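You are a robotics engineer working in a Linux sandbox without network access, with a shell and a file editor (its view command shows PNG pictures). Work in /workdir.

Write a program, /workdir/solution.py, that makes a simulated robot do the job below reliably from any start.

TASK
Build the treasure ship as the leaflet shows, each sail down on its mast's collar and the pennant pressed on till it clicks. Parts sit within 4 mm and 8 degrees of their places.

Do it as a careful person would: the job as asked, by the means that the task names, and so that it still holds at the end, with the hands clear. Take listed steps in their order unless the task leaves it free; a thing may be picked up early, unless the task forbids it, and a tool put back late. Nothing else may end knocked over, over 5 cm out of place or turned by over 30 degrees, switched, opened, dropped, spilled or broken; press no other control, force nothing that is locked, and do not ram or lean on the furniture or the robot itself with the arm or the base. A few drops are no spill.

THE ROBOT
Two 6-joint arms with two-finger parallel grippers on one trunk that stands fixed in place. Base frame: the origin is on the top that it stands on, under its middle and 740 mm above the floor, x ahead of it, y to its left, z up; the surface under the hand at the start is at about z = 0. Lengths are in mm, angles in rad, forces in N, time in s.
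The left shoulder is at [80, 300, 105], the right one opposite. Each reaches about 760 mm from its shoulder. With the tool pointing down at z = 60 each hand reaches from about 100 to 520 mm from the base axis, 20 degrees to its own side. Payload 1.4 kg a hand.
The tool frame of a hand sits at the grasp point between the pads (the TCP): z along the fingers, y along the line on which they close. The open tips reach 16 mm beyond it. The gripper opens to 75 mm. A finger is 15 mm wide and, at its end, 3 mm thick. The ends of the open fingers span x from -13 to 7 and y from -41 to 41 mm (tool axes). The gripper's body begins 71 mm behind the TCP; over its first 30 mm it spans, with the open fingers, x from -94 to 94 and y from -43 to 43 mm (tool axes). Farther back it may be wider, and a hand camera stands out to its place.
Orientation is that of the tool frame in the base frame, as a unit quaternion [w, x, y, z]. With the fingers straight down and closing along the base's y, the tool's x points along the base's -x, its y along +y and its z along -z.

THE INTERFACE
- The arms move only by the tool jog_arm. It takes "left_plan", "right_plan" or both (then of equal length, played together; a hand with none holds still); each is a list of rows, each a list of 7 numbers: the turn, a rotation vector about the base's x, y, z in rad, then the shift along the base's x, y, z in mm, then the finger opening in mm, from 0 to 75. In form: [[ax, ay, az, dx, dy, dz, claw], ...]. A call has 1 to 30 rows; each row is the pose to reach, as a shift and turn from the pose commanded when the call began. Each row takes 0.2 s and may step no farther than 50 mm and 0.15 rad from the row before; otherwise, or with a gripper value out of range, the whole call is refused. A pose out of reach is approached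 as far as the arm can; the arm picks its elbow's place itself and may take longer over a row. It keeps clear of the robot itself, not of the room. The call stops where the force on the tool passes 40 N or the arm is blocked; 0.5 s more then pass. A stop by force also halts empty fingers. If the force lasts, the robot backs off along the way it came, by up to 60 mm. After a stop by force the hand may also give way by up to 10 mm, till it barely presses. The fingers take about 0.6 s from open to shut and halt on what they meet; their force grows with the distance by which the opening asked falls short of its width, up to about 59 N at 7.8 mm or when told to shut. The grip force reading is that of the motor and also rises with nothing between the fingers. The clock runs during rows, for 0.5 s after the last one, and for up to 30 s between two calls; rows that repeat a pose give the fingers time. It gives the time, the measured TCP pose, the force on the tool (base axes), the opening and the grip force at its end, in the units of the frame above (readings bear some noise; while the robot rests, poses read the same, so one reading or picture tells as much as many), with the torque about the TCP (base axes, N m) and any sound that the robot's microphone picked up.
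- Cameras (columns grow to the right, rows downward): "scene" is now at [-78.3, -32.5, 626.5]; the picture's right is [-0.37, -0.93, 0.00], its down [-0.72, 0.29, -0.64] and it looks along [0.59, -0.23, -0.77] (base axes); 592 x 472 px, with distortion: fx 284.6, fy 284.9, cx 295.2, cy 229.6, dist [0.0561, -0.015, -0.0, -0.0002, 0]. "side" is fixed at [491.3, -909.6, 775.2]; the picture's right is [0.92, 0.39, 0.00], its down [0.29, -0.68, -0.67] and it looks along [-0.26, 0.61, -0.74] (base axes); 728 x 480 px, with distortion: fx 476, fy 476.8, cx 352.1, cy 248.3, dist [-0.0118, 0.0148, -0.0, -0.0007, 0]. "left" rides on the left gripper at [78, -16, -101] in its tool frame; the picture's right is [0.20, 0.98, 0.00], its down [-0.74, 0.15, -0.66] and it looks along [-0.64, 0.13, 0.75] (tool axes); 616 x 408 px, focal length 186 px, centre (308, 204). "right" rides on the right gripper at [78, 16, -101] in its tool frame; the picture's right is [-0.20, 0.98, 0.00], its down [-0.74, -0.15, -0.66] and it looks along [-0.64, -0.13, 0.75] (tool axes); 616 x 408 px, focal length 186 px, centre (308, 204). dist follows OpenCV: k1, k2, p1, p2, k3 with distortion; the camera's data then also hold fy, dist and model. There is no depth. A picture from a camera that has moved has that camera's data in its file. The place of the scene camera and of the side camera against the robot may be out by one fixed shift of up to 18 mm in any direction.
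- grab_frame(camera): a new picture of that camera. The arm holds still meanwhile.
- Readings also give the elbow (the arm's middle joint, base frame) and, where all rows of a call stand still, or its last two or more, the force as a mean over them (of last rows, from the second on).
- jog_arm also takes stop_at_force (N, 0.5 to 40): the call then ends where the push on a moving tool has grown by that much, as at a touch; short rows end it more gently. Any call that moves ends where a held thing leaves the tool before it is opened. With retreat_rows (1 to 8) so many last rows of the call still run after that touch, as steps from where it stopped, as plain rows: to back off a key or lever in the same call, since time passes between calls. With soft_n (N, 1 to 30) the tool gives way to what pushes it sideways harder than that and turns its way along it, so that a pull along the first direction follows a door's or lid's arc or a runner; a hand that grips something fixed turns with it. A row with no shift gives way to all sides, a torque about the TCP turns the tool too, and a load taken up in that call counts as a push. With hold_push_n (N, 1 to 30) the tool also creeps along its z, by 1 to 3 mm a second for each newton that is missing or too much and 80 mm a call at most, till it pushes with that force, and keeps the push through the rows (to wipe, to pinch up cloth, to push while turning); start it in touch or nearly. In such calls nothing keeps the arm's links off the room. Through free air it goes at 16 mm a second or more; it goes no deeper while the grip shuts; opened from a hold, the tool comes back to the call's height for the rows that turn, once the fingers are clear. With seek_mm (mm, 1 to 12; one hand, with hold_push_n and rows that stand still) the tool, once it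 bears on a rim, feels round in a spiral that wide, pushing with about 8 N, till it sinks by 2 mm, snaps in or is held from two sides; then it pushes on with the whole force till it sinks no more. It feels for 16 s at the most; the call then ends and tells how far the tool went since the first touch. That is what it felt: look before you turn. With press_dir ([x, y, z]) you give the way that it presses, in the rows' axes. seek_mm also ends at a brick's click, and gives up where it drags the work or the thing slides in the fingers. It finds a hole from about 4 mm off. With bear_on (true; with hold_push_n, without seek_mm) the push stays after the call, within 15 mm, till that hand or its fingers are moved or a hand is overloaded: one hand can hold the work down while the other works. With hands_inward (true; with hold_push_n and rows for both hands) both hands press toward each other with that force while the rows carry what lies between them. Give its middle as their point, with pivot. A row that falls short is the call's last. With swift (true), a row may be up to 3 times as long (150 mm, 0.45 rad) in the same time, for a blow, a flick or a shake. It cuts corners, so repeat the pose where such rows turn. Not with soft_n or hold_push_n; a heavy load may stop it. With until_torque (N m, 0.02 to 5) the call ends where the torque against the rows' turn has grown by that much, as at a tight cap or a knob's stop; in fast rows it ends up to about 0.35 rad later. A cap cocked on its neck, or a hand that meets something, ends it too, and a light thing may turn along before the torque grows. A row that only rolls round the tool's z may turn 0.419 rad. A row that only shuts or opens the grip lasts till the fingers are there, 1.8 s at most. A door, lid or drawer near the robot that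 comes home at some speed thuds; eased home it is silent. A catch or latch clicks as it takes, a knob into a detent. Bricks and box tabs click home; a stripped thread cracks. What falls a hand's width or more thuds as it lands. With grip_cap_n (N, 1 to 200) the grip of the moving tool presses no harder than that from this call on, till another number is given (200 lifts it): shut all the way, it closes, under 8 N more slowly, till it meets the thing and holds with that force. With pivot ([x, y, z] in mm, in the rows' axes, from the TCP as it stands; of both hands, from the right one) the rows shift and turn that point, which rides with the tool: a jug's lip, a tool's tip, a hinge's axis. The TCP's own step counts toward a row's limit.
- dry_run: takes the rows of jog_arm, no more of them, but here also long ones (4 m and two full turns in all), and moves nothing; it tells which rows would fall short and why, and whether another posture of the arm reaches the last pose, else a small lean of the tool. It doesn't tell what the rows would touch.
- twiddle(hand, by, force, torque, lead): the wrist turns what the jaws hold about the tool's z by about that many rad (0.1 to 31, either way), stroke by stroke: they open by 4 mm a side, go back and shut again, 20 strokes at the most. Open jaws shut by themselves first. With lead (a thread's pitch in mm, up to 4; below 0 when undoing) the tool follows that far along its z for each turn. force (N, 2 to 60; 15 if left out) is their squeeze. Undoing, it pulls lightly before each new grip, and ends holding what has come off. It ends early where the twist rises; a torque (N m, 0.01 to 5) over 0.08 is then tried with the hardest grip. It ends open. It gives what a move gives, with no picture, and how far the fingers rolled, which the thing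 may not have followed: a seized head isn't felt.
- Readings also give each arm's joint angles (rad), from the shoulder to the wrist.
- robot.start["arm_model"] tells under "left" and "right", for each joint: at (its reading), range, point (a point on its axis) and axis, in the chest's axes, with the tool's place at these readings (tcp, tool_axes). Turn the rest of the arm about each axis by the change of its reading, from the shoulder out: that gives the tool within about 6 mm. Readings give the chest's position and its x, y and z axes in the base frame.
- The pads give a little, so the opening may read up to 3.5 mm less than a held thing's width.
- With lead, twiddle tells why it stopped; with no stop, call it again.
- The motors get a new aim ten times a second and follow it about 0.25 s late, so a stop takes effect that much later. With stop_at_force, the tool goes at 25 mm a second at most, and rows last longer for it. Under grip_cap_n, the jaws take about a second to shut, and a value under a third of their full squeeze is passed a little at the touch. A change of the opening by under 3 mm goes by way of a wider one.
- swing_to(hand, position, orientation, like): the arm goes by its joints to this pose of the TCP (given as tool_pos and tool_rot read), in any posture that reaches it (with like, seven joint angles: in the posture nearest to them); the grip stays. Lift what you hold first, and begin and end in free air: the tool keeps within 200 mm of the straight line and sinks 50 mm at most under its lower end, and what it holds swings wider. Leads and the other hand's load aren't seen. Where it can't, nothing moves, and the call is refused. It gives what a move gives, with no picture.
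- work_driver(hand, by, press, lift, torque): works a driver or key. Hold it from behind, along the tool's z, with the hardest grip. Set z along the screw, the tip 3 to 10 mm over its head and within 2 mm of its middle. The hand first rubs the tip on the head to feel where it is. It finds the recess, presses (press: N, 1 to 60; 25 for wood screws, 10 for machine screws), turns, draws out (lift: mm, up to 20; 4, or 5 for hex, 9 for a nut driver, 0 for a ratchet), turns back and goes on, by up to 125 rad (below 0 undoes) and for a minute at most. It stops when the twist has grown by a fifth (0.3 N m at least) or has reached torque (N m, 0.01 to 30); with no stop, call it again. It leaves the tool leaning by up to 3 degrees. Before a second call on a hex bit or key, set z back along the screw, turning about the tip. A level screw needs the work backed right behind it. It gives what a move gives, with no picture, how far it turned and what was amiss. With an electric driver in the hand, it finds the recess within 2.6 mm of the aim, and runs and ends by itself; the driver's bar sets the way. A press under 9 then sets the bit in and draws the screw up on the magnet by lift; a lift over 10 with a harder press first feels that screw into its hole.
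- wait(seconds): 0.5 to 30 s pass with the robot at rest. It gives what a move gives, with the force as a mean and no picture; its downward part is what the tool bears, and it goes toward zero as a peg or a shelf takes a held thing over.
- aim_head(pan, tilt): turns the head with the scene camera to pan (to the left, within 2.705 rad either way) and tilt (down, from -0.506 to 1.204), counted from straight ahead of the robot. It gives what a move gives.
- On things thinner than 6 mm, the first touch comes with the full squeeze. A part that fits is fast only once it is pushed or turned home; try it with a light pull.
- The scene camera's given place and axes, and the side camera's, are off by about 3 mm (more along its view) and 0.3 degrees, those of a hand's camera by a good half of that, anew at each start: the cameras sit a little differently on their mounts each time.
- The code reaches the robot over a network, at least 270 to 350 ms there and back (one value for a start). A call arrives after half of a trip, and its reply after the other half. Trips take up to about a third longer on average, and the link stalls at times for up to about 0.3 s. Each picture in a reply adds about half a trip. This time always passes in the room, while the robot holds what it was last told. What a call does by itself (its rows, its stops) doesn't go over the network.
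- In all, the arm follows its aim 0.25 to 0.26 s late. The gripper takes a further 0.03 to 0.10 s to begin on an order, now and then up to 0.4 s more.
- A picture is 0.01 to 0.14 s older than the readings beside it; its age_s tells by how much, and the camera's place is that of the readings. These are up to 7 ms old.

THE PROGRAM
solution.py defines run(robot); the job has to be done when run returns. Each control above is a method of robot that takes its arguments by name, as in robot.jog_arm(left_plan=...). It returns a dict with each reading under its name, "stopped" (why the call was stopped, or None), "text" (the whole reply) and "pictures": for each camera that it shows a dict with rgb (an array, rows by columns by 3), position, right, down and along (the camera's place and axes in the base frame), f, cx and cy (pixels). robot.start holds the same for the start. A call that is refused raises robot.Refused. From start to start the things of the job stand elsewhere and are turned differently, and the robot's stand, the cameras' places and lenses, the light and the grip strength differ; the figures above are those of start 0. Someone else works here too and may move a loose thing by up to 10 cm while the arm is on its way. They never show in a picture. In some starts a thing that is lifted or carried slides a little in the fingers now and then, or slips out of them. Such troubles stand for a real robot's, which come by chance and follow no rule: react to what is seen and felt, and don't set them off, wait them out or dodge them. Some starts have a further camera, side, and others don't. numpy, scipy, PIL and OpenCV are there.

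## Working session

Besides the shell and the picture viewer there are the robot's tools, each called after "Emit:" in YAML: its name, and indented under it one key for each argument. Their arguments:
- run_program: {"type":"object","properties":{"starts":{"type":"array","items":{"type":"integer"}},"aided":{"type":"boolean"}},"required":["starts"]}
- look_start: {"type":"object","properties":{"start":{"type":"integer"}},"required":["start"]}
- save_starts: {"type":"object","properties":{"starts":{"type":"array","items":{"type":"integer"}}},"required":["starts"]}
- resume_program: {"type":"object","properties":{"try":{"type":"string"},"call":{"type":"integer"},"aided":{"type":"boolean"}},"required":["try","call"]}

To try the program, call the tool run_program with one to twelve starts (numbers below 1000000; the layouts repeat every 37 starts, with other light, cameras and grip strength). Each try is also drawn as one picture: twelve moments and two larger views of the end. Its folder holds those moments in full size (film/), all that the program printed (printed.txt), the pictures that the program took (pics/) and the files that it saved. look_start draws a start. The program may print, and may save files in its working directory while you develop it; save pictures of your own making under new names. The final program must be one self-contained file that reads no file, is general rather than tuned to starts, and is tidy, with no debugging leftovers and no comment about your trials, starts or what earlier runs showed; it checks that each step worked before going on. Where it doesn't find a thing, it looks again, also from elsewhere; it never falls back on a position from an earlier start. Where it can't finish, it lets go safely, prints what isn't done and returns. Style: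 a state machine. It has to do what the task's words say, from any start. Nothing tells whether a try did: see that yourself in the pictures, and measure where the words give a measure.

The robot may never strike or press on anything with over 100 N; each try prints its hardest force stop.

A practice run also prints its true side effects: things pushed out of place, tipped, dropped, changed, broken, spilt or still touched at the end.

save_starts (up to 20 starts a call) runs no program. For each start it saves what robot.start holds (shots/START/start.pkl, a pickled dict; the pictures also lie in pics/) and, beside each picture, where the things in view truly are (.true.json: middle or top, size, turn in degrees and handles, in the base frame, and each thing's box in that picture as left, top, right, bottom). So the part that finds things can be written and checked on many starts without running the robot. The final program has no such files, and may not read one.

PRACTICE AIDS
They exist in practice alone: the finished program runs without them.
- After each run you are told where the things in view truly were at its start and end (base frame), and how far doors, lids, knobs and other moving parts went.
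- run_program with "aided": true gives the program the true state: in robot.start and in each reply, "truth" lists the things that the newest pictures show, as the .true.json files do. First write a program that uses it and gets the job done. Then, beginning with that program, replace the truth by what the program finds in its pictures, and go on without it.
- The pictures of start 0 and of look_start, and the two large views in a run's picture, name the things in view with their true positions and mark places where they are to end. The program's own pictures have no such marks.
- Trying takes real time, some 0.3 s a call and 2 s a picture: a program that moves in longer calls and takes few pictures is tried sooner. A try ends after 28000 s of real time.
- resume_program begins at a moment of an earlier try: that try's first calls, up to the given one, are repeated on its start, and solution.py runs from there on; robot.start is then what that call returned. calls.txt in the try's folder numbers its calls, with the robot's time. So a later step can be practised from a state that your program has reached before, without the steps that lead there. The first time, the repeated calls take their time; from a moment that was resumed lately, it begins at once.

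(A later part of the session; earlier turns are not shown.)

Emit:
run_program:
  starts: [111,78,118,123,83,91,93,94,96,97,98,99]
  aided: true

```text
start 111: the program ran to its end; ended at 1252 s after 500 calls; force stops 0; side effects: none; picture: runs/027_start111/film.png
truly, at the start (base frame, mm): ship hull middle [320.0, -186.0, 29.0], turned -92.0 degrees; short mast middle [349.0, -415.0, 81.0], turned -75.0 degrees; small sail middle [210.0, -165.0, 37.0], turned -23.0 degrees; tall mast middle [367.0, -482.0, 108.0], turned -75.0 degrees; large sail middle [281.0, -467.0, 58.0], turned -75.0 degrees; short mast middle [385.0, -550.0, 81.0], turned -75.0 degrees; small sail middle [191.0, -454.0, 45.0], turned 45.0 degrees; ship cabin middle [160.0, -76.0, 14.0], turned -86.0 degrees; cabin roof middle [592.0, 141.0, 13.0], turned -85.0 degrees; treasure chest middle [290.0, 30.0, 23.0], turned 17.0 degrees; barrel middle [316.0, 89.0, 23.0], turned -118.0 degrees; barrel middle [439.0, -98.0, 15.0], turned -9.0 degrees; rudder middle [395.0, 183.0, 36.0], turned -90.0 degrees; masthead pennant middle [526.0, -571.0, 13.0], turned -121.0 degrees; ship rigging tray middle [285.0, -504.0, 13.0], turned -75.0 degrees; ship cargo tray middle [325.0, 125.0, 12.0], turned -90.0 degrees
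truly, at the end (base frame, mm): ship hull middle [320.0, -187.0, 29.0], turned -92.0 degrees; short mast middle [325.0, -79.0, 89.0], turned 43.0 degrees; small sail middle [327.0, -62.0, 118.0], turned -92.0 degrees; tall mast middle [320.0, -205.0, 116.0], turned -31.0 degrees; large sail middle [323.0, -177.0, 149.0], turned -92.0 degrees; short mast middle [318.0, -279.0, 89.0], turned 43.0 degrees; small sail middle [319.0, -261.0, 119.0], turned -89.0 degrees; ship cabin middle [322.0, -118.0, 54.0], turned -91.0 degrees; cabin roof middle [323.0, -118.0, 74.0], turned -91.0 degrees; treasure chest middle [320.0, -172.0, 45.0], turned 88.0 degrees; barrel middle [299.0, -240.0, 45.0], turned -180.0 degrees; barrel middle [339.0, -241.0, 45.0], turned 169.0 degrees; rudder middle [325.0, -45.0, 34.0], turned -92.0 degrees; masthead pennant middle [322.0, -190.0, 219.0], turned -93.0 degrees; ship rigging tray middle [285.0, -504.0, 13.0], turned -75.0 degrees; ship cargo tray middle [325.0, 125.0, 12.0], turned -90.0 degrees
The ship is built.
500 2211 207 229

start 78: the program ran to its end; ended at 1591 s after 611 calls; force stops 0; side effects: none; picture: runs/027_start78/film.png
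truly, at the start (base frame, mm): ship hull middle [342.0, 8.0, 29.0], turned -102.0 degrees; short mast middle [410.0, -215.0, 81.0], turned -90.0 degrees; small sail middle [211.0, -118.0, 37.0], turned -9.0 degrees; tall mast middle [410.0, -285.0, 108.0], turned -90.0 degrees; large sail middle [331.0, -248.0, 58.0], turned -90.0 degrees; short mast middle [410.0, -355.0, 81.0], turned -90.0 degrees; small sail middle [533.0, -437.0, 37.0], turned -174.0 degrees; ship cabin middle [219.0, 86.0, 14.0], turned -174.0 degrees; cabin roof middle [546.0, 319.0, 13.0], turned -79.0 degrees; treasure chest middle [235.0, 7.0, 15.0], turned 172.0 degrees; barrel middle [139.0, 204.0, 15.0], turned -55.0 degrees; barrel middle [234.0, 333.0, 23.0], turned -134.0 degrees; rudder middle [395.0, 383.0, 36.0], turned -90.0 degrees; masthead pennant middle [133.0, -262.0, 13.0], turned 111.0 degrees; ship rigging tray middle [325.0, -285.0, 13.0], turned -90.0 degrees; ship cargo tray middle [325.0, 325.0, 12.0], turned -90.0 degrees
truly, at the end (base frame, mm): ship hull middle [342.0, 8.0, 29.0], turned -102.0 degrees; short mast middle [323.0, -83.0, 89.0], turned -41.0 degrees; small sail middle [372.0, 129.0, 119.0], turned -106.0 degrees; tall mast middle [339.0, -10.0, 116.0], turned -46.0 degrees; large sail middle [346.0, 17.0, 149.0], turned -101.0 degrees; short mast middle [365.0, 113.0, 89.0], turned -57.0 degrees; small sail middle [328.0, -67.0, 119.0], turned -102.0 degrees; ship cabin middle [356.0, 75.0, 54.0], turned -102.0 degrees; cabin roof middle [356.0, 76.0, 74.0], turned -102.0 degrees; treasure chest middle [345.0, 21.0, 45.0], turned 78.0 degrees; barrel middle [311.0, -41.0, 45.0], turned 142.0 degrees; barrel middle [350.0, -49.0, 45.0], turned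 64.0 degrees; rudder middle [371.0, 146.0, 34.0], turned -102.0 degrees; masthead pennant middle [133.0, -262.0, 13.0], turned 111.0 degrees; ship rigging tray middle [325.0, -285.0, 13.0], turned -90.0 degrees; ship cargo tray middle [325.0, 325.0, 12.0], turned -90.0 degrees
fetch: the left arm stopped: out of reach
fetch: the right arm stopped: out of reach
fetch: the left arm stopped: out of reach
fetch: the left arm stopped: out of reach
fetch: the left arm stopped: out of reach
fetch: the left arm stopped: out of reach
fetch: the left arm stopped: out of reach
fetch: the left arm stopped: out of reach
Not done: pennant
611 2693 355 284

start 118: the program ran to its end; ended at 1608 s after 775 calls; force stops 0; side effects: none; picture: runs/027_start118/film.png
truly, at the start (base frame, mm): ship hull middle [338.0, 31.0, 29.0], turned -89.0 degrees; short mast middle [424.0, -215.0, 81.0], turned -91.0 degrees; small sail middle [162.0, -272.0, 37.0], turned -76.0 degrees; tall mast middle [423.0, -285.0, 108.0], turned -91.0 degrees; large sail middle [345.0, -247.0, 58.0], turned -91.0 degrees; short mast middle [422.0, -355.0, 81.0], turned -91.0 degrees; small sail middle [111.0, -123.0, 37.0], turned -128.0 degrees; ship cabin middle [152.0, 259.0, 14.0], turned 125.0 degrees; cabin roof middle [182.0, 106.0, 13.0], turned -97.0 degrees; treasure chest middle [244.0, 164.0, 15.0], turned 95.0 degrees; barrel middle [143.0, 369.0, 15.0], turned 157.0 degrees; barrel middle [265.0, -87.0, 15.0], turned -116.0 degrees; rudder middle [405.0, 393.0, 36.0], turned -96.0 degrees; masthead pennant middle [236.0, -237.0, 21.0], turned -10.0 degrees; ship rigging tray middle [338.0, -284.0, 13.0], turned -91.0 degrees; ship cargo tray middle [329.0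, 343.0, 12.0], turned -96.0 degrees
truly, at the end (base frame, mm): ship hull middle [338.0, 31.0, 29.0], turned -89.0 degrees; short mast middle [338.0, 138.0, 89.0], turned -45.0 degrees; small sail middle [343.0, -45.0, 119.0], turned -92.0 degrees; tall mast middle [339.0, 14.0, 116.0], turned -44.0 degrees; large sail middle [340.0, 42.0, 149.0], turned -89.0 degrees; short mast middle [341.0, -62.0, 89.0], turned -38.0 degrees; small sail middle [339.0, 156.0, 118.0], turned -89.0 degrees; ship cabin middle [338.0, 100.0, 54.0], turned 90.0 degrees; cabin roof middle [337.0, 100.0, 74.0], turned -90.0 degrees; treasure chest middle [338.0, 45.0, 45.0], turned 91.0 degrees; barrel middle [319.0, -23.0, 45.0], turned 4.0 degrees; barrel middle [359.0, -23.0, 45.0], turned -115.0 degrees; rudder middle [337.0, 172.0, 34.0], turned -89.0 degrees; masthead pennant middle [339.0, 31.0, 219.0], turned -87.0 degrees; ship cargo tray middle [329.0, 343.0, 12.0], turned -96.0 degrees; ship rigging tray middle [338.0, -284.0, 13.0], turned -91.0 degrees
fetch: the right arm stopped: out of reach
fetch: the pennant isn't seen where it should be
The ship is built.
775 2695 279 230

start 123: the program ran to its end; ended at 1613 s after 626 calls; force stops 0; side effects: none; picture: runs/027_start123/film.png
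truly, at the start (base frame, mm): ship hull middle [238.0, 49.0, 29.0], turned -23.0 degrees; short mast middle [404.0, -168.0, 81.0], turned -97.0 degrees; small sail middle [273.0, -184.0, 45.0], turned 93.0 degrees; tall mast middle [395.0, -237.0, 108.0], turned -97.0 degrees; large sail middle [322.0, -191.0, 58.0], turned -97.0 degrees; short mast middle [387.0, -306.0, 81.0], turned -97.0 degrees; small sail middle [547.0, -332.0, 37.0], turned -112.0 degrees; ship cabin middle [250.0, 452.0, 22.0], turned -1.0 degrees; cabin roof middle [396.0, 359.0, 21.0], turned -131.0 degrees; treasure chest middle [427.0, 159.0, 15.0], turned 52.0 degrees; barrel middle [514.0, 497.0, 15.0], turned -113.0 degrees; barrel middle [383.0, 215.0, 15.0], turned -70.0 degrees; rudder middle [395.0, 433.0, 36.0], turned -90.0 degrees; masthead pennant middle [280.0, -270.0, 21.0], turned 54.0 degrees; ship cargo tray middle [325.0, 375.0, 12.0], turned -90.0 degrees; ship rigging tray middle [311.0, -227.0, 13.0], turned -97.0 degrees
truly, at the end (base frame, mm): ship hull middle [238.0, 49.0, 29.0], turned -23.0 degrees; short mast middle [140.0, 92.0, 89.0], turned -8.0 degrees; small sail middle [126.0, 102.0, 118.0], turned -28.0 degrees; tall mast middle [255.0, 43.0, 116.0], turned -37.0 degrees; large sail middle [229.0, 56.0, 149.0], turned -24.0 degrees; short mast middle [324.0, 13.0, 89.0], turned -8.0 degrees; small sail middle [309.0, 23.0, 119.0], turned -26.0 degrees; ship cabin middle [175.0, 76.0, 54.0], turned 156.0 degrees; cabin roof middle [175.0, 76.0, 74.0], turned 156.0 degrees; treasure chest middle [226.0, 54.0, 45.0], turned 157.0 degrees; barrel middle [280.0, 9.0, 45.0], turned 89.0 degrees; barrel middle [296.0, 45.0, 45.0], turned -94.0 degrees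; rudder middle [108.0, 105.0, 34.0], turned -23.0 degrees; masthead pennant middle [240.0, 50.0, 219.0], turned -23.0 degrees; ship cargo tray middle [325.0, 375.0, 12.0], turned -90.0 degrees; ship rigging tray middle [311.0, -229.0, 13.0], turned -96.0 degrees
fetch: the roof has got away from the fingers
fetch: the small sail has got away from the fingers
fetch: the small sail isn't seen where it should be
The ship is built.
626 2761 331 229

start 83: the program ran to its end; ended at 1555 s after 568 calls; force stops 0; side effects: none; picture: runs/027_start83/film.png
truly, at the start (base frame, mm): ship hull middle [357.0, 112.0, 29.0], turned -89.0 degrees; short mast middle [410.0, -115.0, 81.0], turned -90.0 degrees; small sail middle [476.0, -39.0, 9.0], turned -131.0 degrees; tall mast middle [410.0, -185.0, 108.0], turned -90.0 degrees; large sail middle [331.0, -148.0, 58.0], turned -90.0 degrees; short mast middle [410.0, -255.0, 81.0], turned -90.0 degrees; small sail middle [270.0, -275.0, 45.0], turned -36.0 degrees; ship cabin middle [255.0, 188.0, 14.0], turned 109.0 degrees; cabin roof middle [276.0, 432.0, 21.0], turned -141.0 degrees; treasure chest middle [145.0, 178.0, 15.0], turned -105.0 degrees; barrel middle [138.0, 547.0, 15.0], turned -26.0 degrees; barrel middle [450.0, 533.0, 23.0], turned -76.0 degrees; rudder middle [414.0, 492.0, 36.0], turned -93.0 degrees; masthead pennant middle [231.0, 71.0, 13.0], turned -58.0 degrees; ship rigging tray middle [325.0, -185.0, 13.0], turned -90.0 degrees; ship cargo tray middle [342.0, 438.0, 12.0], turned -93.0 degrees
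truly, at the end (base frame, mm): ship hull middle [357.0, 112.0, 29.0], turned -89.0 degrees; short mast middle [356.0, 219.0, 89.0], turned -44.0 degrees; small sail middle [361.0, 37.0, 119.0], turned -88.0 degrees; tall mast middle [359.0, 95.0, 116.0], turned -44.0 degrees; large sail middle [359.0, 123.0, 149.0], turned -88.0 degrees; short mast middle [360.0, 19.0, 89.0], turned -14.0 degrees; small sail middle [357.0, 237.0, 119.0], turned -88.0 degrees; ship cabin middle [356.0, 181.0, 54.0], turned 91.0 degrees; cabin roof middle [355.0, 181.0, 74.0], turned -89.0 degrees; treasure chest middle [356.0, 126.0, 45.0], turned -89.0 degrees; barrel middle [378.0, 58.0, 45.0], turned -115.0 degrees; barrel middle [338.0, 57.0, 45.0], turned -121.0 degrees; rudder middle [354.0, 253.0, 34.0], turned -89.0 degrees; masthead pennant middle [360.0, 111.0, 219.0], turned -90.0 degrees; ship rigging tray middle [325.0, -185.0, 13.0], turned -90.0 degrees; ship cargo tray middle [342.0, 438.0, 12.0], turned -93.0 degrees
The ship is built.
568 2554 290 227

start 91: the program ran to its end; ended at 1439 s after 578 calls; force stops 0; side effects: none; picture: runs/027_start91/film.png
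truly, at the start (base frame, mm): ship hull middle [246.0, -78.0, 29.0], turned 118.0 degrees; short mast middle [410.0, -315.0, 81.0], turned -90.0 degrees; small sail middle [517.0, -337.0, 37.0], turned 31.0 degrees; tall mast middle [411.0, -381.0, 108.0], turned -89.0 degrees; large sail middle [331.0, -348.0, 58.0], turned -90.0 degrees; short mast middle [410.0, -455.0, 81.0], turned -90.0 degrees; small sail middle [456.0, -186.0, 37.0], turned -71.0 degrees; ship cabin middle [356.0, 273.0, 22.0], turned -48.0 degrees; cabin roof middle [328.0, 174.0, 21.0], turned -48.0 degrees; treasure chest middle [445.0, -66.0, 15.0], turned -154.0 degrees; barrel middle [413.0, -12.0, 15.0], turned 135.0 degrees; barrel middle [159.0, 235.0, 15.0], turned -176.0 degrees; rudder middle [412.0, 279.0, 36.0], turned -93.0 degrees; masthead pennant middle [582.0, -393.0, 13.0], turned -121.0 degrees; ship cargo tray middle [339.0, 225.0, 12.0], turned -93.0 degrees; ship rigging tray middle [325.0, -385.0, 13.0], turned -90.0 degrees
truly, at the end (base frame, mm): ship hull middle [246.0, -78.0, 29.0], turned 118.0 degrees; short mast middle [202.0, 4.0, 89.0], turned -56.0 degrees; small sail middle [208.0, -12.0, 119.0], turned 117.0 degrees; tall mast middle [237.0, -62.0, 116.0], turned -30.0 degrees; large sail middle [249.0, -87.0, 149.0], turned 118.0 degrees; short mast middle [296.0, -173.0, 89.0], turned -55.0 degrees; small sail middle [303.0, -189.0, 119.0], turned 118.0 degrees; ship cabin middle [279.0, -138.0, 54.0], turned -61.0 degrees; cabin roof middle [279.0, -139.0, 74.0], turned -61.0 degrees; treasure chest middle [253.0, -90.0, 45.0], turned -62.0 degrees; barrel middle [203.0, -39.0, 45.0], turned -17.0 degrees; barrel middle [238.0, -21.0, 45.0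], turned -148.0 degrees; rudder middle [313.0, -203.0, 34.0], turned 118.0 degrees; masthead pennant middle [245.0, -75.0, 219.0], turned 120.0 degrees; ship cargo tray middle [339.0, 225.0, 12.0], turned -93.0 degrees; ship rigging tray middle [325.0, -385.0, 13.0], turned -90.0 degrees
The ship is built.
578 2481 245 272

start 93: the program ran to its end; ended at 1334 s after 549 calls; force stops 0; side effects: none; picture: runs/027_start93/film.png
truly, at the start (base frame, mm): ship hull middle [361.0, -84.0, 29.0], turned -100.0 degrees; short mast middle [410.0, -315.0, 81.0], turned -90.0 degrees; small sail middle [452.0, -572.0, 37.0], turned 34.0 degrees; tall mast middle [410.0, -385.0, 108.0], turned -90.0 degrees; large sail middle [331.0, -348.0, 58.0], turned -90.0 degrees; short mast middle [410.0, -455.0, 81.0], turned -90.0 degrees; small sail middle [210.0, -192.0, 37.0], turned -47.0 degrees; ship cabin middle [170.0, -103.0, 14.0], turned -123.0 degrees; cabin roof middle [333.0, 307.0, 21.0], turned 168.0 degrees; treasure chest middle [94.0, 89.0, 15.0], turned -72.0 degrees; barrel middle [496.0, 206.0, 15.0], turned 109.0 degrees; barrel middle [242.0, 330.0, 23.0], turned 50.0 degrees; rudder middle [395.0, 283.0, 36.0], turned -90.0 degrees; masthead pennant middle [242.0, -460.0, 21.0], turned -62.0 degrees; ship cargo tray middle [325.0, 225.0, 12.0], turned -90.0 degrees; ship rigging tray middle [325.0, -385.0, 13.0], turned -90.0 degrees
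truly, at the end (base frame, mm): ship hull middle [361.0, -84.0, 29.0], turned -100.0 degrees; short mast middle [380.0, 22.0, 89.0], turned -55.0 degrees; small sail middle [350.0, -158.0, 119.0], turned -98.0 degrees; tall mast middle [358.0, -102.0, 116.0], turned -42.0 degrees; large sail middle [364.0, -75.0, 149.0], turned -100.0 degrees; short mast middle [346.0, -175.0, 89.0], turned -55.0 degrees; small sail middle [384.0, 39.0, 118.0], turned -98.0 degrees; ship cabin middle [372.0, -16.0, 54.0], turned 80.0 degrees; cabin roof middle [372.0, -16.0, 74.0], turned 80.0 degrees; treasure chest middle [363.0, -70.0, 45.0], turned -100.0 degrees; barrel middle [372.0, -141.0, 45.0], turned 54.0 degrees; barrel middle [332.0, -134.0, 45.0], turned -65.0 degrees; rudder middle [385.0, 55.0, 34.0], turned -100.0 degrees; masthead pennant middle [361.0, -87.0, 219.0], turned -99.0 degrees; ship cargo tray middle [325.0, 225.0, 12.0], turned -90.0 degrees; ship rigging tray middle [325.0, -384.0, 13.0], turned -90.0 degrees
The ship is built.
549 2319 227 229

start 94: the program ran to its end; ended at 1356 s after 528 calls; force stops 0; side effects: none; picture: runs/027_start94/film.png
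truly, at the start (base frame, mm): ship hull middle [285.0, -19.0, 29.0], turned 18.0 degrees; short mast middle [420.0, -209.0, 81.0], turned -94.0 degrees; small sail middle [365.0, -361.0, 45.0], turned -91.0 degrees; tall mast middle [416.0, -279.0, 108.0], turned -94.0 degrees; large sail middle [339.0, -236.0, 58.0], turned -94.0 degrees; short mast middle [411.0, -348.0, 81.0], turned -94.0 degrees; small sail middle [83.0, -115.0, 37.0], turned -143.0 degrees; ship cabin middle [251.0, 291.0, 22.0], turned 45.0 degrees; cabin roof middle [260.0, 142.0, 13.0], turned -78.0 degrees; treasure chest middle [394.0, 122.0, 15.0], turned 6.0 degrees; barrel middle [230.0, 384.0, 23.0], turned -54.0 degrees; barrel middle [195.0, 121.0, 15.0], turned 129.0 degrees; rudder middle [395.0, 383.0, 36.0], turned -90.0 degrees; masthead pennant middle [279.0, -275.0, 21.0], turned 8.0 degrees; ship rigging tray middle [331.0, -273.0, 13.0], turned -94.0 degrees; ship cargo tray middle [325.0, 325.0, 12.0], turned -90.0 degrees
truly, at the end (base frame, mm): ship hull middle [285.0, -19.0, 29.0], turned 18.0 degrees; short mast middle [183.0, -51.0, 89.0], turned -27.0 degrees; small sail middle [166.0, -56.0, 118.0], turned 19.0 degrees; tall mast middle [303.0, -12.0, 116.0], turned -39.0 degrees; large sail middle [275.0, -19.0, 149.0], turned 18.0 degrees; short mast middle [373.0, 11.0, 89.0], turned 6.0 degrees; small sail middle [356.0, 8.0, 119.0], turned 17.0 degrees; ship cabin middle [220.0, -40.0, 54.0], turned -162.0 degrees; cabin roof middle [220.0, -40.0, 74.0], turned -162.0 degrees; treasure chest middle [272.0, -23.0, 45.0], turned -162.0 degrees; barrel middle [343.0, -21.0, 45.0], turned -81.0 degrees; barrel middle [330.0, 17.0, 45.0], turned 132.0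 degrees; rudder middle [151.0, -63.0, 34.0], turned 18.0 degrees; masthead pennant middle [288.0, -16.0, 219.0], turned 17.0 degrees; ship cargo tray middle [325.0, 325.0, 12.0], turned -90.0 degrees; ship rigging tray middle [331.0, -273.0, 13.0], turned -94.0 degrees
The ship is built.
528 2347 230 232

start 96: the program ran to its end; ended at 1335 s after 526 calls; force stops 0; side effects: none; picture: runs/027_start96/film.png
truly, at the start (base frame, mm): ship hull middle [254.0, -64.0, 29.0], turned 173.0 degrees; short mast middle [384.0, -315.0, 81.0], turned -89.0 degrees; small sail middle [267.0, -542.0, 37.0], turned 78.0 degrees; tall mast middle [385.0, -385.0, 108.0], turned -89.0 degrees; large sail middle [306.0, -349.0, 58.0], turned -89.0 degrees; short mast middle [386.0, -455.0, 81.0], turned -89.0 degrees; small sail middle [203.0, -235.0, 37.0], turned 76.0 degrees; ship cabin middle [467.0, -82.0, 14.0], turned -88.0 degrees; cabin roof middle [317.0, 55.0, 13.0], turned -63.0 degrees; treasure chest middle [89.0, 61.0, 15.0], turned -77.0 degrees; barrel middle [386.0, 68.0, 15.0], turned 55.0 degrees; barrel middle [272.0, 195.0, 23.0], turned -37.0 degrees; rudder middle [414.0, 291.0, 36.0], turned -91.0 degrees; masthead pennant middle [564.0, -503.0, 13.0], turned 160.0 degrees; ship cargo tray middle [342.0, 236.0, 12.0], turned -91.0 degrees; ship rigging tray middle [300.0, -386.0, 13.0], turned -89.0 degrees
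truly, at the end (base frame, mm): ship hull middle [255.0, -64.0, 29.0], turned 173.0 degrees; short mast middle [361.0, -78.0, 89.0], turned -25.0 degrees; small sail middle [180.0, -56.0, 119.0], turned 173.0 degrees; tall mast middle [237.0, -62.0, 116.0], turned -23.0 degrees; large sail middle [265.0, -66.0, 149.0], turned 175.0 degrees; short mast middle [162.0, -52.0, 89.0], turned -42.0 degrees; small sail middle [379.0, -80.0, 118.0], turned 176.0 degrees; ship cabin middle [323.0, -72.0, 54.0], turned -7.0 degrees; cabin roof middle [323.0, -72.0, 74.0], turned -8.0 degrees; treasure chest middle [268.0, -66.0, 45.0], turned 173.0 degrees; barrel middle [203.0, -37.0, 45.0], turned 16.0 degrees; barrel middle [199.0, -77.0, 45.0], turned 135.0 degrees; rudder middle [395.0, -81.0, 34.0], turned 173.0 degrees; masthead pennant middle [253.0, -66.0, 219.0], turned 170.0 degrees; ship cargo tray middle [342.0, 236.0, 12.0], turned -91.0 degrees; ship rigging tray middle [300.0, -386.0, 13.0], turned -89.0 degrees
The ship is built.
526 2323 237 235

start 97: the program ran to its end; ended at 1834 s after 734 calls; force stops 0; side effects: none; picture: runs/027_start97/film.png
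truly, at the start (base frame, mm): ship hull middle [332.0, -117.0, 29.0], turned -148.0 degrees; short mast middle [410.0, -315.0, 81.0], turned -90.0 degrees; small sail middle [155.0, -351.0, 37.0], turned 105.0 degrees; tall mast middle [410.0, -385.0, 108.0], turned -90.0 degrees; large sail middle [331.0, -348.0, 58.0], turned -90.0 degrees; short mast middle [410.0, -455.0, 81.0], turned -90.0 degrees; small sail middle [520.0, -335.0, 37.0], turned 148.0 degrees; ship cabin middle [143.0, -89.0, 14.0], turned 13.0 degrees; cabin roof middle [242.0, 296.0, 21.0], turned -146.0 degrees; treasure chest middle [558.0, 222.0, 15.0], turned 107.0 degrees; barrel middle [463.0, 189.0, 15.0], turned -20.0 degrees; barrel middle [323.0, 244.0, 23.0], turned -116.0 degrees; rudder middle [366.0, 274.0, 36.0], turned -89.0 degrees; masthead pennant middle [286.0, -433.0, 21.0], turned 123.0 degrees; ship cargo tray middle [297.0, 215.0, 12.0], turned -89.0 degrees; ship rigging tray middle [325.0, -385.0, 13.0], turned -90.0 degrees
truly, at the end (base frame, mm): ship hull middle [332.0, -117.0, 29.0], turned -148.0 degrees; short mast middle [424.0, -61.0, 89.0], turned -103.0 degrees; small sail middle [269.0, -159.0, 119.0], turned -146.0 degrees; tall mast middle [317.0, -127.0, 116.0], turned -52.0 degrees; large sail middle [342.0, -113.0, 149.0], turned -147.0 degrees; short mast middle [254.0, -167.0, 89.0], turned -87.0 degrees; small sail middle [440.0, -54.0, 118.0], turned -152.0 degrees; ship cabin middle [391.0, -80.0, 54.0], turned -148.0 degrees; cabin roof middle [391.0, -80.0, 74.0], turned -148.0 degrees; treasure chest middle [344.0, -110.0, 45.0], turned 32.0 degrees; barrel middle [297.0, -163.0, 45.0], turned -77.0 degrees; barrel middle [276.0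, -129.0, 45.0], turned 171.0 degrees; rudder middle [452.0, -42.0, 34.0], turned -148.0 degrees; masthead pennant middle [330.0, -119.0, 219.0], turned -146.0 degrees; ship cargo tray middle [297.0, 215.0, 12.0], turned -89.0 degrees; ship rigging tray middle [325.0, -385.0, 13.0], turned -90.0 degrees
fetch: the chest has got away from the fingers
fetch: the roof isn't seen where it should be
The ship is built.
734 2982 345 240

start 98: the program ran to its end; ended at 1305 s after 529 calls; force stops 0; side effects: none; picture: runs/027_start98/film.png
truly, at the start (base frame, mm): ship hull middle [293.0, -153.0, 29.0], turned 145.0 degrees; short mast middle [410.0, -415.0, 81.0], turned -90.0 degrees; small sail middle [360.0, -315.0, 37.0], turned 131.0 degrees; tall mast middle [410.0, -485.0, 108.0], turned -90.0 degrees; large sail middle [331.0, -448.0, 58.0], turned -90.0 degrees; short mast middle [410.0, -555.0, 81.0], turned -90.0 degrees; small sail middle [278.0, -524.0, 45.0], turned -70.0 degrees; ship cabin middle [46.0, 129.0, 14.0], turned -167.0 degrees; cabin roof middle [434.0, 114.0, 21.0], turned -106.0 degrees; treasure chest middle [129.0, 13.0, 15.0], turned 165.0 degrees; barrel middle [258.0, 210.0, 23.0], turned -71.0 degrees; barrel middle [440.0, 303.0, 15.0], turned -52.0 degrees; rudder middle [400.0, 180.0, 36.0], turned -87.0 degrees; masthead pennant middle [529.0, -550.0, 13.0], turned 137.0 degrees; ship cargo tray middle [333.0, 118.0, 12.0], turned -87.0 degrees; ship rigging tray middle [325.0, -485.0, 13.0], turned -90.0 degrees
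truly, at the end (base frame, mm): ship hull middle [293.0, -152.0, 29.0], turned 145.0 degrees; short mast middle [218.0, -100.0, 89.0], turned -21.0 degrees; small sail middle [232.0, -111.0, 119.0], turned 148.0 degrees; tall mast middle [278.0, -142.0, 116.0], turned -13.0 degrees; large sail middle [300.0, -160.0, 149.0], turned 145.0 degrees; short mast middle [380.0, -215.0, 89.0], turned -57.0 degrees; small sail middle [394.0, -226.0, 119.0], turned 147.0 degrees; ship cabin middle [349.0, -192.0, 54.0], turned 144.0 degrees; cabin roof middle [349.0, -193.0, 74.0], turned 144.0 degrees; treasure chest middle [305.0, -160.0, 45.0], turned 145.0 degrees; barrel middle [261.0, -105.0, 45.0], turned -105.0 degrees; barrel middle [238.0, -138.0, 45.0], turned -117.0 degrees; rudder middle [409.0, -234.0, 34.0], turned 145.0 degrees; masthead pennant middle [291.0, -152.0, 219.0], turned 143.0 degrees; ship rigging tray middle [325.0, -485.0, 13.0], turned -90.0 degrees; ship cargo tray middle [333.0, 118.0, 12.0], turned -87.0 degrees
The ship is built.
529 2306 221 236

start 99: the program ran to its end; ended at 1578 s after 605 calls; force stops 0; side effects: none; picture: runs/027_start99/film.png
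truly, at the start (base frame, mm): ship hull middle [355.0, -95.0, 29.0], turned 48.0 degrees; short mast middle [408.0, -315.0, 81.0], turned -94.0 degrees; small sail middle [233.0, -269.0, 45.0], turned -171.0 degrees; tall mast middle [403.0, -384.0, 108.0], turned -94.0 degrees; large sail middle [327.0, -342.0, 58.0], turned -94.0 degrees; short mast middle [398.0, -454.0, 81.0], turned -94.0 degrees; small sail middle [536.0, -348.0, 37.0], turned -70.0 degrees; ship cabin middle [139.0, 68.0, 14.0], turned 49.0 degrees; cabin roof middle [172.0, -13.0, 13.0], turned 69.0 degrees; treasure chest middle [283.0, 334.0, 23.0], turned -1.0 degrees; barrel middle [411.0, 71.0, 15.0], turned 118.0 degrees; barrel middle [185.0, 158.0, 15.0], turned -12.0 degrees; rudder middle [415.0, 294.0, 36.0], turned -92.0 degrees; masthead pennant middle [259.0, -419.0, 21.0], turned -36.0 degrees; ship cargo tray middle [343.0, 238.0, 12.0], turned -92.0 degrees; ship rigging tray middle [318.0, -378.0, 13.0], turned -94.0 degrees
truly, at the end (base frame, mm): ship hull middle [355.0, -95.0, 29.0], turned 48.0 degrees; short mast middle [417.0, -25.0, 89.0], turned -128.0 degrees; small sail middle [404.0, -37.0, 119.0], turned 48.0 degrees; tall mast middle [367.0, -80.0, 116.0], turned -42.0 degrees; large sail middle [347.0, -100.0, 149.0], turned 48.0 degrees; short mast middle [282.0, -174.0, 89.0], turned -57.0 degrees; small sail middle [269.0, -185.0, 118.0], turned 48.0 degrees; ship cabin middle [309.0, -146.0, 54.0], turned -132.0 degrees; cabin roof middle [308.0, -146.0, 74.0], turned 48.0 degrees; treasure chest middle [346.0, -105.0, 45.0], turned 48.0 degrees; barrel middle [406.0, -68.0, 45.0], turned 136.0 degrees; barrel middle [377.0, -41.0, 45.0], turned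 -69.0 degrees; rudder middle [260.0, -199.0, 34.0], turned 48.0 degrees; masthead pennant middle [356.0, -90.0, 219.0], turned 46.0 degrees; ship cargo tray middle [343.0, 238.0, 12.0], turned -92.0 degrees; ship rigging tray middle [318.0, -378.0, 13.0], turned -94.0 degrees
The ship is built.
605 2697 301 258
```

```bash
cd /workdir; cp -r src old/src_027; W=200 ./lg 027_78 470 620 '=====|out of reach, |chain' | sed 's/approached as far as the arm can//; s/the arm would meet the robot.s//' | head -30; echo; for r in 123 97; do for n in $(grep "got away" runs/027_start$r/log.txt | cut -d/ -f1); do W=170 ./lg 027_$r $((n-9)) $((n+9)) '=====|look|grasp|SETB|found|TEXT' | sed 's/| rig [^|]*//; s/| cargo [^|]*//; s/| hull [^|]*//'; echo; done; done
```

```text
507/1273 chain 27.0 1
507/1273 ===== move pennant left w 42 at [-13. -4.4 16.9] [ 0. 0.7 -0.7] pitch [45, 45] from [ 124. -252. 0.] LAST [339. -8. 206.] -102
512/1285 TEXT left hand out of reach, : row 4 (row 4:  body; short by 4.0 mm and 0.0 rad)
517/1308 chain 29.34 2
517/1308 ===== move pennant right w 16 at [ 3.7 0. 24.4] [-0.5 0. -0.9] pitch [30, 30] from [ 147. -246. 0.] to [ 227. -568. 0.] 60
522/1320 TEXT right hand out of reach, : row 2 (row 2:  body; short by 3.0 mm and 0.0 rad)
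525/1338 chain 25.47 1
525/1338 ===== move pennant left w 42 at [-13. -8.1 23. ] [ 0. 0.7 -0.7] pitch [45, 45] from [ 124. -252. -0.] LAST [339. -8. 206.] -102
533/1358 TEXT left hand out of reach, : row 3 (row 3:  body; short by 8.0 mm and 0.0 rad)
539/1383 chain 32.84 1
539/1383 ===== move pennant left w 42 at [-13. -12.9 22.8] [ 0. 0.7 -0.7] pitch [45, 45] from [ 124. -252. 0.] LAST [339. -8. 206.] -102
548/1406 TEXT left hand out of reach, : row 4 (row 4:  body; short by 11.0 mm and 0.017 rad)
558/1438 chain 34.46 2
558/1438 ===== move pennant left w 16 at [ 9.1 -9.1 20.8] [-0.5 0.5 -0.7] pitch [45, 45] from [ 128. -250. 0.] to [ 73. 621. 0.] 0
565/1458 TEXT left hand out of reach, : row 4 (row 4:  body; short by 7.0 mm and 0.017 rad)
567/1459 chain 30.62 1
567/1459 ===== move pennant left w 42 at [-13. -8.1 23. ] [ 0. 0.7 -0.7] pitch [45, 45] from [ 124. -252. 0.] LAST [339. -8. 206.] -102
574/1482 TEXT left hand out of reach, : row 2 (row 2:  body; short by 4.0 mm and 0.0 rad)
580/1504 chain 33.24 1
580/1504 ===== move pennant left w 42 at [-13. -8.1 23. ] [ 0. 0.7 -0.7] pitch [46, 45] from [ 124. -252. 0.] LAST [339. -8. 206.] -102
588/1524 TEXT left hand out of reach, : row 3 (row 3:  body; short by 7.0 mm and 0.0 rad)
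597/1553 chain 35.87 2
597/1553 ===== move pennant left w 16 at [ 9.1 -9.1 20.8] [-0.5 0.5 -0.7] pitch [46, 45] from [ 127. -250. 0.] to [ 73. 621. 0.] 0
604/1572 TEXT left hand out of reach, : row 4 (row 4:  body; short by 7.0 mm and 0.017 rad)

167/458 look l | roof 0.73 e2.5,0.3,0.4 y0 t1/0 z8
169/462 look l | roof 0.74 e2.5,-0.0,0.5 y0 t1/0 z8
171/465 look l | roof 0.73 e2.5,-0.0,0.5 y0 t1/0 z8
173/469 look l | roof 0.72 e2.3,-0.0,0.4 y0 t1/0 z8
174/472 grasp [-0.4 -0.1 0.2] 47.5 48
175/472 look l | roof 0.71 e2.1,0.5,0.5 y0 t1/0 z8
176/475 TEXT stopped in row 8 (left hand): the held thing left the tool; the commanded pose is now the measured one
176/475 SETBACK the roof has got away from the fingers
178/478 look l 
180/483 look l 
180/483 found roof 0.58 2 e2.8,-0.5,0.0 y0 t1/0 z8
181/483 TEXT every row is in reach
181/483 ===== move roof left w 48 at [ 0. 1.5 21. ] [ 0. 0. -1.] pitch [1, 1] from [395. 352. 8.] LAST [177. 75. 61.] -24
183/490 look l | roof 0.69 e2.6,-0.7,0.1 y0 t2/0 z8
185/493 look l | roof 0.69 e2.7,-1.0,0.2 y0 t2/0 z8

343/848 look l | small sail 0.89 e3.0,-1.5,0.3 y0 t0/0 z8
345/851 look l | small sail 0.89 e2.8,-1.6,0.3 y0 t0/0 z8
347/855 look l | small sail 0.86 e2.8,-1.7,0.3 y0 t0/0 z8
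349/859 look l | small sail 0.87 e2.9,-1.6,0.3 y0 t0/0 z8
350/864 grasp [0.7 0.8 0.1] 2.2 58.7
352/868 SETBACK the small sail has got away from the fingers
355/877 look l 
358/893 look l 

166/598 look r | chest 0.95 e-0.6,-2.0,-0.2 y1 t0/0 z0
168/602 look r | chest 0.95 e-0.5,-2.0,-0.2 y1 t0/0 z0
170/606 look r | chest 0.89 e-0.5,-2.0,-0.2 y1 t0/0 z0
172/610 look r | chest 0.90 e-0.7,-2.0,-0.2 y1 t0/0 z0
173/612 grasp [-0.3 -0.4 -0.1] 39.4 40
174/612 look r | chest 0.81 e0.5,-2.0,-0.0 y0 t0/0 z0
175/616 TEXT stopped in row 8 (right hand): the held thing left the tool; the commanded pose is now the measured one
175/616 SETBACK the chest has got away from the fingers
177/620 look r 
179/631 look r 
181/641 look r 
181/641 found chest 0.87 2 e-0.2,-2.0,-0.5 y0 t0/0 z0
181/641 ===== move chest right w 40 at [-1.5 0. 29. ] [ 0. 0. -1.] pitch [0, 0] from [247. 14. -0.] LAST [ 344. -111. 30.] 32
183/647 look r | chest 0.92 e-0.4,-1.7,-0.5 y0 t0/0 z0
```

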